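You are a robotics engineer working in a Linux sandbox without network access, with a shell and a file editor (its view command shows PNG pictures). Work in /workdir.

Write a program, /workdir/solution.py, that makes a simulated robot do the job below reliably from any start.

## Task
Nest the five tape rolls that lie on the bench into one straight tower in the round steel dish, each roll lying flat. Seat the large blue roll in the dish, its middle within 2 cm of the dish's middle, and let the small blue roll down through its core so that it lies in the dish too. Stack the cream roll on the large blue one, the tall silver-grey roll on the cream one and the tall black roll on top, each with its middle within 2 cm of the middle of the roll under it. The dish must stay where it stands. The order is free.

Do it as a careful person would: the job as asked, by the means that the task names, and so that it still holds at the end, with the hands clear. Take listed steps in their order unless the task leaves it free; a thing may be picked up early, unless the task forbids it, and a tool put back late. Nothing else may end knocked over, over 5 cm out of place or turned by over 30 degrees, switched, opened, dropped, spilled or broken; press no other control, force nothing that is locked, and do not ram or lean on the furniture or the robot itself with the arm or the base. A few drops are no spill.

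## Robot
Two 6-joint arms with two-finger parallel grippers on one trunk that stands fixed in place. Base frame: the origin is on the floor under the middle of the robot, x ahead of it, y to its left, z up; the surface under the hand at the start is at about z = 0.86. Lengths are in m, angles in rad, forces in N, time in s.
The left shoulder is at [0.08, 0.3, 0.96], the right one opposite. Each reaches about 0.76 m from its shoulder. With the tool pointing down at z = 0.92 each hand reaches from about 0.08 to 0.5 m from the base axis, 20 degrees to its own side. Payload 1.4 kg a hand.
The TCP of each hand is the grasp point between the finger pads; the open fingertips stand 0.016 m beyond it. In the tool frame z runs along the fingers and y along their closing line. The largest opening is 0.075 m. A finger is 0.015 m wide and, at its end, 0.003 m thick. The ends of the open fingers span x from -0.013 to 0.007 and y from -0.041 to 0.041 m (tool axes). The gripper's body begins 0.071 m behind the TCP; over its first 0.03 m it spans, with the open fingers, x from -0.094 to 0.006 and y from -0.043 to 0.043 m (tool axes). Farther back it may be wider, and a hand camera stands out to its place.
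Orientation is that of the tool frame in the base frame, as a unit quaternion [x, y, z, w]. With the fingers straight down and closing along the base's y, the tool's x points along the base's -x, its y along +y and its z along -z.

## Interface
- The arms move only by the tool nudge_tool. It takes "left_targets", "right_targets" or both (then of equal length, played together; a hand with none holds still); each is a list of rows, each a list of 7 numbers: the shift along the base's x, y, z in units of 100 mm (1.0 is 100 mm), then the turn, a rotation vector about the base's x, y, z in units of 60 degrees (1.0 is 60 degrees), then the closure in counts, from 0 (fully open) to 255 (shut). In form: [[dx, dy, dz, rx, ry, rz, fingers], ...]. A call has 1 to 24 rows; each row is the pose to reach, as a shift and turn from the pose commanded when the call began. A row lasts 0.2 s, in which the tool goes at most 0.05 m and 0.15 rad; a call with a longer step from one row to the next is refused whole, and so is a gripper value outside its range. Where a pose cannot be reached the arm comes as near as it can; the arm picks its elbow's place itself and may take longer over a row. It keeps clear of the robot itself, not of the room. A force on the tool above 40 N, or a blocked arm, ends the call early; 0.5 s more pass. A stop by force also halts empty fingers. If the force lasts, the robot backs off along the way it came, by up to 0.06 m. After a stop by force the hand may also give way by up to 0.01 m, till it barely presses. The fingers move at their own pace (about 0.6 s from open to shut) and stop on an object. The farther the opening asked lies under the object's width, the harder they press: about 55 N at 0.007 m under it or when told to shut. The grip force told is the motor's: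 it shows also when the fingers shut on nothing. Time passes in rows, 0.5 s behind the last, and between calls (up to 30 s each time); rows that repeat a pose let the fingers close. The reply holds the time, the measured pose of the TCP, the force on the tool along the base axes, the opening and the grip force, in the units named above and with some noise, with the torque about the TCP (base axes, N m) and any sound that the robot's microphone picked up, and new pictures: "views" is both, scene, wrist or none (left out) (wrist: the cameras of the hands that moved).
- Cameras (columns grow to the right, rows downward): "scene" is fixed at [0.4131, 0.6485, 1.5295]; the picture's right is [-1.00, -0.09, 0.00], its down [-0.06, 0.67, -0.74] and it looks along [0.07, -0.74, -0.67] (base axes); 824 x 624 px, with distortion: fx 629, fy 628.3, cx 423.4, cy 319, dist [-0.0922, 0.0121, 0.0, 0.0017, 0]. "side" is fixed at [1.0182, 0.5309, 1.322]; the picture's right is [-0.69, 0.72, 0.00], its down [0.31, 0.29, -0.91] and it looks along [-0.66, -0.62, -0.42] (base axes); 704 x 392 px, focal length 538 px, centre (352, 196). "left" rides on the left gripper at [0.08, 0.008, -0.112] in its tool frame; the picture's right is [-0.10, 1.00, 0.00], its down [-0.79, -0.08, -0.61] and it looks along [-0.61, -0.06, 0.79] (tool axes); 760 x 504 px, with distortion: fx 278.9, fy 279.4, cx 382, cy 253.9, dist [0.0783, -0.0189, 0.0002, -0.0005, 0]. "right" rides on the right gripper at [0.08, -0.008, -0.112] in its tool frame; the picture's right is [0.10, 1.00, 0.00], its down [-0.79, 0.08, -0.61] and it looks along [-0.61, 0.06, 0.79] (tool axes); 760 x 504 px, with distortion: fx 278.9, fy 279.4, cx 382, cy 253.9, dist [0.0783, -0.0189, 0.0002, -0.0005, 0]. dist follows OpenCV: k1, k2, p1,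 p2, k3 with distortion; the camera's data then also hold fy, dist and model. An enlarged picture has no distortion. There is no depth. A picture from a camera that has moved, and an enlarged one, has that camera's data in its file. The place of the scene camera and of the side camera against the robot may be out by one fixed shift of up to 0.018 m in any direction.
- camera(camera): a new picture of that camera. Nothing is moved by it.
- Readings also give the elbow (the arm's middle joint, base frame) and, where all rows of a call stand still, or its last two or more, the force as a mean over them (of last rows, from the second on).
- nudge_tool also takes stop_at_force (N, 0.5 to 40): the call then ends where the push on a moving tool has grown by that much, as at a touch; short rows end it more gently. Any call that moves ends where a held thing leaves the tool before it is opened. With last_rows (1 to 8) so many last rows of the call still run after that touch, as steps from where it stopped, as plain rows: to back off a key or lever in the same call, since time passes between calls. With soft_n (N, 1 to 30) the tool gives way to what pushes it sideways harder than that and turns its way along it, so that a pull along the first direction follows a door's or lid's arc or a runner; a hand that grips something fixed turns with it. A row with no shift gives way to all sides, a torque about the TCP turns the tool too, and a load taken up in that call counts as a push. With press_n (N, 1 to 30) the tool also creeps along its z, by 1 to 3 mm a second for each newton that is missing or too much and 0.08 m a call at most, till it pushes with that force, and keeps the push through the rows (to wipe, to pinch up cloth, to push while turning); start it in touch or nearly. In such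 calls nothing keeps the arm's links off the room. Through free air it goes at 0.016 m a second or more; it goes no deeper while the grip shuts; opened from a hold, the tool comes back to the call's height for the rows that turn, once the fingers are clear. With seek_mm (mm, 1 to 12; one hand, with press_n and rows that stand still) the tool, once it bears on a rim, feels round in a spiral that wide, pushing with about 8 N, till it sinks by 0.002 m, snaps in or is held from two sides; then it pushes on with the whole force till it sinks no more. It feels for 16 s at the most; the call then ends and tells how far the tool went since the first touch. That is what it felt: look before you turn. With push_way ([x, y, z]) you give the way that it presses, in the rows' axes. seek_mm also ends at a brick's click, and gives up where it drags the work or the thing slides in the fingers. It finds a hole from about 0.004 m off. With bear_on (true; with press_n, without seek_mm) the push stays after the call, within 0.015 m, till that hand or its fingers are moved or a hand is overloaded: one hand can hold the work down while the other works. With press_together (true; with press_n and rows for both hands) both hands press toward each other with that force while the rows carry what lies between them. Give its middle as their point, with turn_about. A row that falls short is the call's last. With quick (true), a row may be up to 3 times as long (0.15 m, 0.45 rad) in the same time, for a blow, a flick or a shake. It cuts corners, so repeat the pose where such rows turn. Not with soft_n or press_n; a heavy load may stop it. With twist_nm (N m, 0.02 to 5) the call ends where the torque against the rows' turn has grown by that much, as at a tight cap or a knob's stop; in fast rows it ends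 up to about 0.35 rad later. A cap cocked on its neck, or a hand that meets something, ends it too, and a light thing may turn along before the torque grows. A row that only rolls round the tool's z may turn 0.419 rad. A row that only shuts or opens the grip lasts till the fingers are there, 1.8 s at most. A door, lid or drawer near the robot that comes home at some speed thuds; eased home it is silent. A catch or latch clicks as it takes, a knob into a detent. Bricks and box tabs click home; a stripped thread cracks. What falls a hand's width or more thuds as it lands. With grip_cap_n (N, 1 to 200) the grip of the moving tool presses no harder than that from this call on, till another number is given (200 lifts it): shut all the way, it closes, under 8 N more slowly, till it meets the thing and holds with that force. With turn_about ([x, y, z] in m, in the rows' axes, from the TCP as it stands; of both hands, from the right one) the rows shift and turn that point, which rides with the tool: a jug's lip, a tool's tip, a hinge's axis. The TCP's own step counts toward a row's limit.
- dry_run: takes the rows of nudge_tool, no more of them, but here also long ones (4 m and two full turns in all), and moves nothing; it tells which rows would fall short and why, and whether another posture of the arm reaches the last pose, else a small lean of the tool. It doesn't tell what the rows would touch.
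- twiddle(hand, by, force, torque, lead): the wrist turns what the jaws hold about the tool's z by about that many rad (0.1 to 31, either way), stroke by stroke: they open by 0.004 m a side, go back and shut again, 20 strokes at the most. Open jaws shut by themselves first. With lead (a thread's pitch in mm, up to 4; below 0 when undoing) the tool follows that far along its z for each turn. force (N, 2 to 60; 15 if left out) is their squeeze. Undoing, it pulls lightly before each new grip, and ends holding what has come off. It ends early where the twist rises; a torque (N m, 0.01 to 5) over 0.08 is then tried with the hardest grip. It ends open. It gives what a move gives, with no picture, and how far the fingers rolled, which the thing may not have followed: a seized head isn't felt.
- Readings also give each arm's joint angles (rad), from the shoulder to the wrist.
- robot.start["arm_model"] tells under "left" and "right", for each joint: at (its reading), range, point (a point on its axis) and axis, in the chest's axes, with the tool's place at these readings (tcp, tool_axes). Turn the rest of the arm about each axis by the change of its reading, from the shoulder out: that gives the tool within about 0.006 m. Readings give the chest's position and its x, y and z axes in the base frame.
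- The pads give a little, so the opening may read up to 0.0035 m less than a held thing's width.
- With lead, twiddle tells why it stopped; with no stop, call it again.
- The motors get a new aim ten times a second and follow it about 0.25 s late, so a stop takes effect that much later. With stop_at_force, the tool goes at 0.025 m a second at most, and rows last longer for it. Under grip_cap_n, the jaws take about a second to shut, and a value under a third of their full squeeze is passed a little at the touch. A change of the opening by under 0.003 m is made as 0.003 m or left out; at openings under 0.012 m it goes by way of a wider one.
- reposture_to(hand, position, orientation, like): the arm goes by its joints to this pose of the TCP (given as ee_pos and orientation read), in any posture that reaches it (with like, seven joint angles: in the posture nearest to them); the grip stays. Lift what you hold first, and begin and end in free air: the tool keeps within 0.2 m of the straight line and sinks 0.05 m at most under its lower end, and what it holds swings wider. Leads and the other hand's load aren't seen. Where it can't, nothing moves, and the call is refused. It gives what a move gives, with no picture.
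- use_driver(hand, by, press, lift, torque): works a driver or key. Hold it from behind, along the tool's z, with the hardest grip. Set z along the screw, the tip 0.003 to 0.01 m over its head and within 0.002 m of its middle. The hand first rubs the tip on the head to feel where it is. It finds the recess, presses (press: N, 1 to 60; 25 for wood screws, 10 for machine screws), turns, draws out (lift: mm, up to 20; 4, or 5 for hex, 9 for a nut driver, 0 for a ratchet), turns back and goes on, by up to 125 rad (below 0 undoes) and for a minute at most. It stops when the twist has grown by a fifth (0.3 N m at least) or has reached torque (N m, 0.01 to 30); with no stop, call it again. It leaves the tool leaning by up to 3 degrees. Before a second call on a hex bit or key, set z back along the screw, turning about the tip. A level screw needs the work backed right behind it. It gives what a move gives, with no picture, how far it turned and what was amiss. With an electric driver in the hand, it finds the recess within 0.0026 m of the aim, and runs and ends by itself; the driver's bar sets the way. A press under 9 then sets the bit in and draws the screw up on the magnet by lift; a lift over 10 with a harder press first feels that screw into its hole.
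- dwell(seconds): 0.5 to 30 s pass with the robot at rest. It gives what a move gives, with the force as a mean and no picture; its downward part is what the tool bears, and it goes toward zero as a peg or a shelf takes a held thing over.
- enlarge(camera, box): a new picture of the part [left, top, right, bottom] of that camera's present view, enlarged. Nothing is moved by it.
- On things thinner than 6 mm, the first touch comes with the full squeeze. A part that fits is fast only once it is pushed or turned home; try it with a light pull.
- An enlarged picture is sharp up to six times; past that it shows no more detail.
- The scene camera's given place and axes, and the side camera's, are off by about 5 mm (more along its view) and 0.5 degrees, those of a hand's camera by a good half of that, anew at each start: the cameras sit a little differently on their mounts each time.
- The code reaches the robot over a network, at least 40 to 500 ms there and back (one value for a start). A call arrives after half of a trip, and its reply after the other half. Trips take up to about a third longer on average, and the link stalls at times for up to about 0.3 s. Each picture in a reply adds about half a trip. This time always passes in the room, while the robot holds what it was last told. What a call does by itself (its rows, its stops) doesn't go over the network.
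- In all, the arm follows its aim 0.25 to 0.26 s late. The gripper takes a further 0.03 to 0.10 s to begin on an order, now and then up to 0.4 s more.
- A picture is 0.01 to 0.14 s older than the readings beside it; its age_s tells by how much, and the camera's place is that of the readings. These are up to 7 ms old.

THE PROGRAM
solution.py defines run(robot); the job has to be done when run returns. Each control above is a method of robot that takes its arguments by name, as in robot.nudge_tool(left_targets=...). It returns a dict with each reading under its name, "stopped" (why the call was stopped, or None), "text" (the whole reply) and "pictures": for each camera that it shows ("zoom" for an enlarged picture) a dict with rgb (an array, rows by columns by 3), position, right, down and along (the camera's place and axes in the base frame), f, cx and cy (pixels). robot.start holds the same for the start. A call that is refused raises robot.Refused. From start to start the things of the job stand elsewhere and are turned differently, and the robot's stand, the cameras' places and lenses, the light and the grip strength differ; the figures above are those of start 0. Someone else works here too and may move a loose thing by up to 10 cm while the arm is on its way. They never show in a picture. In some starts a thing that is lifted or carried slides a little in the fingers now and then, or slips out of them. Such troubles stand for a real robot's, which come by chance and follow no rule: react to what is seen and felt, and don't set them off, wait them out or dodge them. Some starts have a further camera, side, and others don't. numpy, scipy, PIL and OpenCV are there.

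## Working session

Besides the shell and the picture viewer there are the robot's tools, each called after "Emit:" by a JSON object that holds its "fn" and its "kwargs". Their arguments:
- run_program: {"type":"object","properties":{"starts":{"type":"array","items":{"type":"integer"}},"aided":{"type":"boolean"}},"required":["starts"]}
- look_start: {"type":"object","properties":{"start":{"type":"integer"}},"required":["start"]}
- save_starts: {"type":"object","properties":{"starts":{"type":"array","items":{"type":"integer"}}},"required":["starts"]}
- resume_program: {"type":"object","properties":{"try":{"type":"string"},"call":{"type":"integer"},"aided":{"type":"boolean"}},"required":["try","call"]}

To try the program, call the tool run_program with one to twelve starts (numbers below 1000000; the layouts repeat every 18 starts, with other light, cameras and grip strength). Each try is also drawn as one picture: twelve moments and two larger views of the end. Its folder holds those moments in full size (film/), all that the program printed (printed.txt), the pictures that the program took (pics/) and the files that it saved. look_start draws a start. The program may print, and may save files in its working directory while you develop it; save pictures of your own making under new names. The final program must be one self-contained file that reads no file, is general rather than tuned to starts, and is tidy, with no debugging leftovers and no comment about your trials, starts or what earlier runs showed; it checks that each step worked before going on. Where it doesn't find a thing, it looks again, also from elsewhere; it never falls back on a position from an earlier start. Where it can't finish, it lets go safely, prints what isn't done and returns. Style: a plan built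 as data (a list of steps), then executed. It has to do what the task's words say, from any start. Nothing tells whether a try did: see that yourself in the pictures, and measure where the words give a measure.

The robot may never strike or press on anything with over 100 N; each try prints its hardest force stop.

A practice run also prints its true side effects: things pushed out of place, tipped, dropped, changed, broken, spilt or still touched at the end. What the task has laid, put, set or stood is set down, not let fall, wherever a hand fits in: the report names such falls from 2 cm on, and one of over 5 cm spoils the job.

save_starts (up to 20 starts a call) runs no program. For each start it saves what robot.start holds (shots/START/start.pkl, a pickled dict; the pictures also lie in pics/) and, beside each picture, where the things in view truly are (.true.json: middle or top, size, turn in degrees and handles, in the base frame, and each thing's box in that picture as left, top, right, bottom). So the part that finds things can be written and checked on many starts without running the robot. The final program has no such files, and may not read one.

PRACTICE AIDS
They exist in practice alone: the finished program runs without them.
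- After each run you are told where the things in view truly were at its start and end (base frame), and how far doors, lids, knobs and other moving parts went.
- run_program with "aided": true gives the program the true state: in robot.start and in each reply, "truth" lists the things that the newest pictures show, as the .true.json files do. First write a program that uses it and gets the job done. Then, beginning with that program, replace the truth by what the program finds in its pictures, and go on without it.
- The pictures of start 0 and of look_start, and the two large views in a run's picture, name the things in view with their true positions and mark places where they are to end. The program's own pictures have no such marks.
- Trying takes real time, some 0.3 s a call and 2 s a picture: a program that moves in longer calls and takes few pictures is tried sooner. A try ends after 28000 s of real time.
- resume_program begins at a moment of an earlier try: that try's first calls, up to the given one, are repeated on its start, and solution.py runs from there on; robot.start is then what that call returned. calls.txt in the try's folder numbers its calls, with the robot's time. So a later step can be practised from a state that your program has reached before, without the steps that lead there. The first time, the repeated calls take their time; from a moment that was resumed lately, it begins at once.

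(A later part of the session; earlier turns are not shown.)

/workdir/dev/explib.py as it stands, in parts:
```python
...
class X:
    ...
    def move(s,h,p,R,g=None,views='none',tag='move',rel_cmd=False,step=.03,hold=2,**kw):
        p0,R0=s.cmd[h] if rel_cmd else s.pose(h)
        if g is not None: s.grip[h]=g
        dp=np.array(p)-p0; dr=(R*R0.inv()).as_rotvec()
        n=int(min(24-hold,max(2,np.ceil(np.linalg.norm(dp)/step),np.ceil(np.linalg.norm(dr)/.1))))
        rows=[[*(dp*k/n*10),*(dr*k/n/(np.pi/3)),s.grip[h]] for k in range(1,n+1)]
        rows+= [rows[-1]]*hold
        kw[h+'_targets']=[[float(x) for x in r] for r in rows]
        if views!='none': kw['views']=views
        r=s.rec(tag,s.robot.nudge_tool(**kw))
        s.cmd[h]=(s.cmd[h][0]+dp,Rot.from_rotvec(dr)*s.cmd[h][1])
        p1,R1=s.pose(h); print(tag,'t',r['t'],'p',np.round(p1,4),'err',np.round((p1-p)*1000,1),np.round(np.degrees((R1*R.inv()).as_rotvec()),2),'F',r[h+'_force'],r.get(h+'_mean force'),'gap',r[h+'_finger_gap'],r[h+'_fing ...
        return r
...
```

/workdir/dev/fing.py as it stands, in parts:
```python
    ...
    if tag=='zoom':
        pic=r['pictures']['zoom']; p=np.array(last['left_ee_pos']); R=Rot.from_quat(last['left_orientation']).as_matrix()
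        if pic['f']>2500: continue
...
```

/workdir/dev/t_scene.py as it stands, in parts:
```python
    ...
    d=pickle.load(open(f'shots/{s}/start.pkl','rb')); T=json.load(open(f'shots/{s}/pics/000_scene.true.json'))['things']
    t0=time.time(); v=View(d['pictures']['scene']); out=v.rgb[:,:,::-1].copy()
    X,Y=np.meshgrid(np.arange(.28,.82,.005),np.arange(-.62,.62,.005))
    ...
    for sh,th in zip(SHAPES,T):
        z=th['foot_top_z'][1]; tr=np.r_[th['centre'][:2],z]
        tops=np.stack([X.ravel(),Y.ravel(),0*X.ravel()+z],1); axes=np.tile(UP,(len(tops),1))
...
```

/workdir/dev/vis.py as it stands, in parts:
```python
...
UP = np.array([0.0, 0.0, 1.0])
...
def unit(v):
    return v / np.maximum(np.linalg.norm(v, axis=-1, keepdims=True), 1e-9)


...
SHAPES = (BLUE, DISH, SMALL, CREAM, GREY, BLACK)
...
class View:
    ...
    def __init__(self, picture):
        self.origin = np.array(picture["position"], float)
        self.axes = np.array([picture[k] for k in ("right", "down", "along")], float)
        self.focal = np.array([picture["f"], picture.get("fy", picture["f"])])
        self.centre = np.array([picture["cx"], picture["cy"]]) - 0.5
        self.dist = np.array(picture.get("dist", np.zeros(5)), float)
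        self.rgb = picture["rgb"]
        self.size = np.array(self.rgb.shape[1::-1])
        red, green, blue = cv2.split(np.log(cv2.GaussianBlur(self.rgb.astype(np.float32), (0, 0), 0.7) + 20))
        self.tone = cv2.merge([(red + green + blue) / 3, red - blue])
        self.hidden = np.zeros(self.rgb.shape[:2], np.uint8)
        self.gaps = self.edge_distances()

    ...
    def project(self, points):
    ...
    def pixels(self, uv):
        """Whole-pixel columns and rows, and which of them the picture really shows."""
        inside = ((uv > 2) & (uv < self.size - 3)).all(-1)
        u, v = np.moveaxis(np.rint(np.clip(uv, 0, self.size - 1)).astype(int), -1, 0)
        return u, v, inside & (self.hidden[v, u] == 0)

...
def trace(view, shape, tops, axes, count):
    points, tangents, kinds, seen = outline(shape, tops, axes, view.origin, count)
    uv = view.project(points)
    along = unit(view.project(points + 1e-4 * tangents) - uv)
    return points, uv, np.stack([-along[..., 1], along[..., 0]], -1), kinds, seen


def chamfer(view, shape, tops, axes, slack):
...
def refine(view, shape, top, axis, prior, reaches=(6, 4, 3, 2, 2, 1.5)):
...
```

```bash
cd /workdir; cat > dev/ana1.py <<'E'
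import sys,pickle; sys.path.insert(0,'dev')
from vis import *
from scipy.optimize import least_squares
np.set_printoptions(suppress=True,linewidth=160,precision=2)
J=[0,1,3,4,5,6]
def fk(m,q):
    R=np.eye(3); t=np.zeros(3)
    for j,a in zip(J,q):
        r=Rot.from_rotvec(unit(np.array(m['axis'][j]))*(a-m['at'][j])).as_matrix(); p=np.array(m['point'][j])
        t=t+R@(p-r@p); R=R@r
    return R@m['tcp']+t+[0,0,.96], R@np.array(m['tool_axes']).T
def ik(m,p,R,q0):
    def f(q):
        a,B=fk(m,q); return np.r_[a-p,.2*Rot.from_matrix(B@R.T).as_rotvec()]
    return least_squares(f,q0).x
if __name__=='__main__':
  for s in (2,12,15):
    L=pickle.load(open(f'runs/004_start{s}/log.pkl','rb')); M=L[0][1]['arm_model']
    prev=None
    for tag,r in L:
        b=r['truth'][5]['centre']
        if prev and b!=prev: print('moved',r['t'],prev,b,r['right_ee_pos'])
        prev=b
    for h in ('right','left'):
        rows=[]
        for tag,r in L[1:]:
            if r['cmd'][0]!=h: continue
            q=np.array(r[h+'_joint angles'])[J]; p,R=fk(M[h],q)
            qc=ik(M[h],r['cmd'][1],Rot.from_quat(r['cmd'][2]).as_matrix(),q)
            rows.append(np.r_[q,qc,(p-r[h+'_ee_pos'])*1e3,(r[h+'_ee_pos']-r['cmd'][1])*1e3])
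        rows=np.array(rows); lag=(rows[:,6:12]-rows[:,:6])*1e3; dq=np.diff(rows[:,:6],axis=0)*1e3
        print(s,h,'fk err',np.abs(rows[:,12:15]).max(0),'cart err rms',rows[12:36,15:].std(0),'mean',rows[12:36,15:].mean(0))
        print('   lag when moving + ',np.array([np.median(lag[1:,j][dq[:,j]>4]) for j in range(6)]),' - ',np.array([np.median(lag[1:,j][dq[:,j]<-4]) for j in range(6)]))
        if s==2 and h=='right':
            for k in range(1,26): print(np.round(dq[k-1]).astype(int),np.round(lag[k]).astype(int))
E
python3 dev/ana1.py
```

```text
2 right fk err [0.58 0.67 0.8 ] cart err rms [1.32 1.06 5.95] mean [-0.2  -0.3   0.05]
   lag when moving +  [ 2.26 10.55  7.36  4.18  4.91  2.95]  -  [ -2.86 -15.29  -2.91  -9.43  -7.7   -6.16]
[ 171   79 -188   84   -2    5] [ 3  5  2 -1  4 -2]
[  93    3  -88 -166    4    1] [-2  2  1 -8  0 -3]
[-287  122   18 -119 -145 -338] [ -2   2   7  -8 -10  -7]
[ 109   18  -12 -216  138  332] [ 1  9  1 -1  7  3]
[  87   50  -39 -227    3    5] [  1  15 -10  -6   4  -2]
[ 310   -3 -101  358  218  319] [-1  1 -3 11  8  8]
[ 124  -96  110  136 -211 -318] [  4 -16   4   8  -3  -3]
[   2   -9   24 -360   -1    0] [  2   3 -13   2  -2  -3]
[-255   -7   14  522 -109 -420] [-6 10  1 -1 -3 -7]
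[-352  -70   46   21  102  412] [-2 -4 -6 -1  5  5]
[ 433  248 -257 -474    5   12] [  1  10   4 -12   0  -7]
[  26   84 -164   69   14   10] [ 1 10  2  1  3  2]
[ -4  70 -70   4   0   0] [-2  9  0 -1 -2 -3]
[  -1  103 -216  115    0   -1] [-3  4  3  0 -3 -3]
[-42 -37 136 -59 -19 -26] [ -4 -30  16 -19 -13 -10]
[ 17 -80 122 -56   1   5] [  2 -23  18 -15   2   3]
[  2 -79 135 -54   0   0] [  3 -22  13 -13   4   5]
[ 33  -2 -74  47  20  24] [ 3  4 -1  5  5  5]
[  3 -94 204 -86   3   4] [  5 -15   9 -10   6   5]
[ -3   0 -47  23   0   0] [ -3  13 -14   9  -1  -3]
[  3  21 -33  10   0   0] [  2  14 -13   9   4   3]
[-12   5  12 -20  -2  -4] [-3 15  7 -9 -6 -6]
[-12   2   9  -6  -5  -9] [ -2   8  10 -11  -8  -5]
[-38 -14  75 -29 -26 -29] [ -3 -22  12 -14  -8  -5]
[ -2  -2 -28  19   0  -2] [ -2 -10  -4   1  -9  -4]
2 left fk err [0.44 0.65 0.76] cart err rms [1.49 1.27 4.68] mean [-0.51  0.55 -0.37]
   lag when moving +  [3.2  9.2  4.37 6.86 6.85 5.48]  -  [ -3.24 -14.19  -5.49 -10.17  -3.15  -4.91]
moved 10.1 [0.581, -0.288, 0.884] [0.565, -0.339, 0.884] [0.5056, -0.299, 0.9696]
12 right fk err [0.68 0.59 1.16] cart err rms [1.16 1.08 5.19] mean [-0.44 -0.08  0.16]
   lag when moving +  [ 4.35 13.3   2.71  8.56  7.84  4.17]  -  [ -0.74 -12.88 -13.09  -7.39  -2.07  -4.98]
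12 left fk err [0.59 0.78 0.88] cart err rms [1.14 1.4  4.97] mean [-0.59  0.56 -0.15]
   lag when moving +  [ 4.15  9.26 11.01  1.72  7.63  3.09]  -  [ -2.93  -9.61  -3.81 -11.96  -3.01  -4.55]
15 right fk err [0.58 0.63 1.09] cart err rms [1.34 1.1  5.86] mean [-0.35  0.53 -0.19]
   lag when moving +  [ 0.27 10.69 14.39  1.74  1.12  2.66]  -  [ -3.95 -20.47  -5.18 -13.68  -8.24  -5.92]
15 left fk err [0.6  0.64 0.75] cart err rms [1.22 1.28 4.99] mean [-0.59  0.23 -0.31]
   lag when moving +  [ 3.46 10.46  5.47  4.68  4.9   2.54]  -  [ -3.66 -14.62  -7.5   -8.6   -5.5   -6.15]
```

```bash
cd /workdir; cat >> dev/vis.py <<'E'


def hand_parts(gap):
    """Corner points of the convex parts of a hand, in its tool frame."""
    def slab(z, xs, ys):
        return [(x, y, z) for x in xs for y in ys]
    parts = []
    for s in (-1, 1):
        y = lambda *offsets: [s * (gap / 2 + o) for o in offsets]
        neck = slab(-0.014, (-0.033, 0.006), y(0, 0.009))
        parts.append(slab(0.016, (-0.007, 0.006), y(0, 0.003)) + neck)
        parts.append(neck + slab(-0.06, (-0.085, 0.006), y(0, 0.031)) + slab(-0.075, (-0.094, 0.006), y(0, 0.031)))
    parts.append(slab(-0.066, (-0.094, 0.006), (-0.047, 0.047)) + slab(-0.1, (-0.094, 0.006), (-0.047, 0.047)))
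    parts.append(slab(-0.1, (-0.075, -0.013), (-0.032, 0.032)) + slab(-0.16, (-0.075, -0.013), (-0.032, 0.032)))
    return [np.array(p) for p in parts]


def hide(view, points, margin=5):
    hull = cv2.convexHull(np.clip(view.project(points), -3000, 3000).astype(np.int32))
    cv2.fillConvexPoly(view.hidden, hull, 1)
    cv2.polylines(view.hidden, [hull], True, 1, 2 * margin)


def bench_tone(view):
    tone = view.tone[::4, ::4].reshape(-1, 2)
    warm = tone[tone[:, 1] > np.percentile(tone[:, 1], 97) - 0.25]
    return np.array([np.percentile(warm[:, 0], 65), np.median(warm[:, 1])])


TONES = dict(blue=((-1.3, 0.3), (-2.2, -1.05)), small=((-1.3, 0.3), (-2.2, -1.05)), black=((-2.0, -0.25), (-0.95, -0.5)),
             cream=((-0.3, 0.8), (-0.66, -0.45)), grey=((-0.3, 0.8), (-0.85, -0.6)), dish=((-1.5, 0.5), (-0.85, -0.45)))


def colour(view, shape, tops, axes):
    a = np.linspace(0, 2 * np.pi, 16, endpoint=False)[None, :, None]
    e1 = unit(np.cross(axes, [0.3, 0.9, 0.1]))[:, None]
    radial = np.cos(a) * e1 + np.sin(a) * np.cross(axes[:, None], e1)
    u, v, shown = view.pixels(view.project(tops[:, None] + radial * (max(shape.core, shape.bore) + shape.radius) / 2))
    tone = view.tone[v, u] - view.bench
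    low, high = np.array(TONES[shape.name]).T
    miss = np.maximum(np.maximum(low - tone, tone - high), 0) / [0.3, 0.12]
    return (np.exp(-0.5 * (miss ** 2).sum(-1)) * shown).sum(1) / (shown.sum(1) + 1)


def locate(view, shape, top, axis, spread, tilt, count=4000):
    rng = np.random.default_rng(0)
    tops = top + rng.uniform(-1, 1, (count, 3)) * spread
    axes = unit(axis + rng.uniform(-1, 1, (count, 3)) * tilt)
    sight = unit(top - view.origin)
    reach = np.linalg.norm(top - view.origin)
    pixel = reach / view.focal[0]
    for slack in (6, 4, 2.5, 1.5):
        score = chamfer(view, shape, tops, axes, slack) * (0.3 + colour(view, shape, tops, axes))
        best = []
        for k in np.argsort(-score)[:600]:
            if len(best) < 30 and sum(np.linalg.norm(tops[k] - tops[j]) < 0.4 * shape.radius for j in best) < 10:
                best.append(k)
        if slack == 1.5:
            break
        step = 0.6 * slack * pixel
        noise = rng.normal(size=(3, len(best), 40, 3)) * (np.arange(40) > 0)[:, None]
        depth = min(step * reach / shape.radius, np.max(spread) / 3)
        tops = (tops[best, None] + step * noise[0] + depth * noise[1, ..., :1] * sight).reshape(-1, 3)
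        axes = unit(axes[best, None] + min(step / shape.radius, tilt / 3) * noise[2]).reshape(-1, 3)
    starts = []
    for k in best:
        if len(starts) < 4 and all(np.linalg.norm(tops[k] - tops[j]) > 3 * pixel for j in starts):
            starts.append(k)
    fits = [refine(view, shape, tops[k], axes[k], (top, axis, spread, tilt), (4, 3, 2, 2, 1.5)) for k in starts]
    fits = [f for f in fits if f]
    for f in fits:
        f["colour"] = colour(view, shape, f["top"][None], f["axis"][None])[0]
    return max(fits, key=lambda f: f["match"] * (0.3 + f["colour"]) * (1.5 + f["shown"]), default=None)
E
sed -i 's/        self.gaps = self.edge_distances()/        self.gaps = self.edge_distances()\n        self.bench = bench_tone(self)/' dev/vis.py
cat > dev/ana2.py <<'E'
import sys,pickle,time; sys.path.insert(0,'dev')
from vis import *
from scipy.optimize import least_squares
np.set_printoptions(suppress=True,linewidth=160,precision=1)
ims=[]; res=[]
for s in (2,12,15):
    L=pickle.load(open(f'runs/004_start{s}/log.pkl','rb'))
    for tag,r in L:
        if tag!='look': continue
        h=r['cmd'][0]; v=View(r['pictures'][h]); p=np.array(r[h+'_ee_pos']); R=Rot.from_quat(r[h+'_orientation'])
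        for part in hand_parts(r[h+'_finger_gap']): hide(v,p+R.apply(part))
        out=v.rgb[:,:,::-1].copy(); out[v.hidden>0]//=2; F=[]
        for sh,th in zip(SHAPES,r['truth']):
            tr=np.r_[th['centre'][:2],th['foot_top_z'][1]]
            _,uv,_,_,seen=trace(v,sh,tr[None],UP[None],24)
            if (v.pixels(uv)[2]&seen).sum()<.5*seen.sum() or np.linalg.norm(tr-v.origin)>.36: continue
            f=locate(v,sh,tr,UP,np.array([.03,.03,.025]),.1)
            if f is None: continue
            for u,k in zip(f['uv'],f['hit']): cv2.circle(out,tuple(np.rint(u).astype(int).tolist()),1,(0,255,0) if k>.5 else (0,0,255),-1)
            cv2.putText(out,'%s %.2f %.2f'%(sh.name,f['match'],f['colour']),(5,20+20*len(F)),0,.6,(255,255,255),2)
            F.append((sh,tr,f))
        ims.append(out)
        G=[x for x in F if x[2]['match']>.55]
        if len(G)>=2:
            def f(x):
                E=Rot.from_rotvec(x[3:]); return np.concatenate([np.r_[(E.apply(f['top']-p)+p+x[:3]-tr)/(np.linalg.norm(f['sd'][:3])+.0006),(E.apply(f['axis'])-UP)/(f['sd'][3:].max()+.003)] for sh,tr,f in G])
            o=least_squares(f,np.zeros(6)); x=o.x
            res.append((s,h,r[h+'_joint angles'],p,R,x))
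            print(s,h,p*100,'dp',x[:3]*1e3,'rot(tool)',np.degrees(R.inv().apply(x[3:])),len(G),'res %.1f'%np.abs(o.fun).max())
pickle.dump(res,open('dev/err.pkl','wb'))
sel=[ims[i] for i in (1,3,4,6,7,12,16,24,27,45,52,57)]
cv2.imwrite('m0.png',cv2.resize(np.vstack([np.hstack(sel[i:i+3]) for i in range(0,12,3)]),None,fx=.75,fy=.75,interpolation=cv2.INTER_AREA))
E
time python3 dev/ana2.py
```

```text
2 right [ 51.  -30.   97.2] dp [-5.3 -1.5 -1.4] rot(tool) [ 0.3  2.6 -2.3] 3 res 1.8
2 right [ 55.8 -25.6  98.5] dp [-2.   4.6 -5.8] rot(tool) [ 2.4  2.2 -0.1] 2 res 1.6
2 right [ 60.8 -20.4 100.3] dp [-1.2 -2.5 -9.3] rot(tool) [ 1.4  2.4 -2.1] 2 res 0.7
2 right [ 51.4  -8.7 100.1] dp [-0.8 -7.5 -4. ] rot(tool) [ 1.1  2.7 -3.8] 2 res 1.1
2 right [42.4 -4.7 99.5] dp [  0.2 -11.1  -4.3] rot(tool) [ 0.6  2.6 -3.9] 2 res 1.6
2 right [ 43.5 -16.1  98.4] dp [ 2.2 -8.4 -1.7] rot(tool) [-0.3  2.3 -4.3] 2 res 1.7
2 left [ 46.4  19.1 101.8] dp [ 0.  -1.5 -1.7] rot(tool) [-0.9  0.7 -2. ] 3 res 1.4
2 left [50.6 30.1 96.8] dp [-0.2 -2.8 -1.9] rot(tool) [-0.5  0.8 -1.8] 3 res 4.6
2 left [55.5 25.7 98. ] dp [ 0.  -1.1 -2.7] rot(tool) [-0.4  0.4 -1.6] 2 res 0.8
2 left [ 51.2   8.7 100.5] dp [ 0.8 -1.9 -3.1] rot(tool) [-1.   0.3 -1.7] 3 res 0.7
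2 left [42.4  4.9 99.5] dp [-0.6 -1.  -2.1] rot(tool) [-1.3  1.2 -2.3] 2 res 1.1
2 left [ 48.7   0.3 103. ] dp [-5.9 -1.  -3.9] rot(tool) [-3.5  0.6 -4.2] 2 res 1.8
2 left [43.7 16.1 98.3] dp [-1.5 -2.4 -1.9] rot(tool) [-0.7  1.4 -2. ] 2 res 1.0
2 left [43.9 29.8 99.4] dp [ 0.4 -4.  -2.6] rot(tool) [-0.7  0.3 -2.1] 2 res 0.3
12 right [ 41.5 -24.   99. ] dp [-3.2 -0.8  0.8] rot(tool) [-0.7  2.   1.6] 2 res 0.7
12 right [ 46.3 -19.4 101.5] dp [-2.8 -2.  -2.8] rot(tool) [-0.4  2.2  1.5] 3 res 1.8
12 right [ 50.6 -29.9  97. ] dp [-3.4  0.6 -2. ] rot(tool) [-1.4  1.8  1.7] 2 res 0.6
12 right [ 55.6 -25.6  98.2] dp [-1.6  0.2 -5.3] rot(tool) [-0.3  2.3  1.5] 2 res 1.3
12 right [42.4 -4.7 99.7] dp [-0.7 -7.5 -4.9] rot(tool) [-0.6  2.4  1.1] 3 res 0.6
12 right [ 43.4 -16.1  98.4] dp [-1.5 -4.5 -2. ] rot(tool) [-1.7  2.  -0.8] 2 res 2.1
12 right [ 43.9 -29.9  99.6] dp [-3.1  2.5  0.1] rot(tool) [-0.8  2.1  1.4] 2 res 0.7
12 left [41.2 23.8 99.2] dp [-4.4 -0.   4.7] rot(tool) [-1.7 -1.2 -1.8] 3 res 2.3
12 left [42.5  4.8 99.5] dp [-4.2  1.5  3. ] rot(tool) [-1.5 -0.7 -1.8] 2 res 0.8
12 left [43.9 29.7 99.3] dp [-4.4 -1.7  4.8] rot(tool) [-1.1 -0.8 -1.4] 3 res 2.4
15 right [ 46.2 -19.3 102. ] dp [-4.  -6.1 -0.5] rot(tool) [ 0.9  1.1 -3.2] 2 res 0.8
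15 right [ 50.7 -30.2  97.2] dp [-5.4 -3.2  0.5] rot(tool) [ 0.6  1.4 -2.7] 2 res 0.8
15 right [ 55.6 -25.7  98.4] dp [-7.8 -4.2 -0.6] rot(tool) [ 0.6  1.3 -3.2] 2 res 1.5
15 right [ 60.8 -20.1 100.2] dp [-6.1 -4.9 -2.6] rot(tool) [ 0.8  1.4 -3. ] 2 res 0.9
15 right [ 51.2  -8.7 100.2] dp [-5.6 -5.4 -2.4] rot(tool) [ 0.8  0.4 -4.5] 2 res 0.8
15 right [42.5 -4.8 99.4] dp [-0.5 -8.  -1.5] rot(tool) [ 1.1  1.7 -3.2] 2 res 1.2
15 right [ 48.6  -0.3 102.8] dp [-0.3 -6.7 -7.3] rot(tool) [ 0.9  1.4 -3.4] 2 res 1.0
15 right [ 43.8 -16.2  98.4] dp [-0.7 -9.6  1.8] rot(tool) [-0.3  1.2 -4.6] 2 res 2.7
15 left [41.4 23.7 99.2] dp [-4.6  3.1  6.9] rot(tool) [ 0.  -1.8  0.9] 3 res 1.7
15 left [ 46.4  19.2 102.1] dp [-6.   3.6  6.5] rot(tool) [ 0.1 -1.8  0.9] 3 res 1.9
15 left [50.8 29.9 97.2] dp [-5.7  4.1  6.1] rot(tool) [-0.5 -2.1  1.2] 2 res 0.3
15 left [ 51.3   8.8 100.3] dp [-9.  -0.4  9.9] rot(tool) [ 0.1 -1.1  1.8] 2 res 1.6
15 left [42.1  4.7 99.4] dp [-3.6  1.9  6.4] rot(tool) [-0.1 -1.   1.4] 2 res 1.1
15 left [ 48.6   0.1 103.1] dp [-2.6  3.6  7.2] rot(tool) [ 0.8 -1.1  1.9] 2 res 1.0
15 left [43.7 16.3 98.3] dp [-1.8  2.5  6.1] rot(tool) [-0.5 -1.8  1.2] 2 res 1.0
15 left [44.  29.6 99.4] dp [-5.6  1.9  6.2] rot(tool) [ 0.3 -1.8  1.2] 2 res 0.6
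real	0m52.109s
user	0m51.578s
sys	0m0.434s
```

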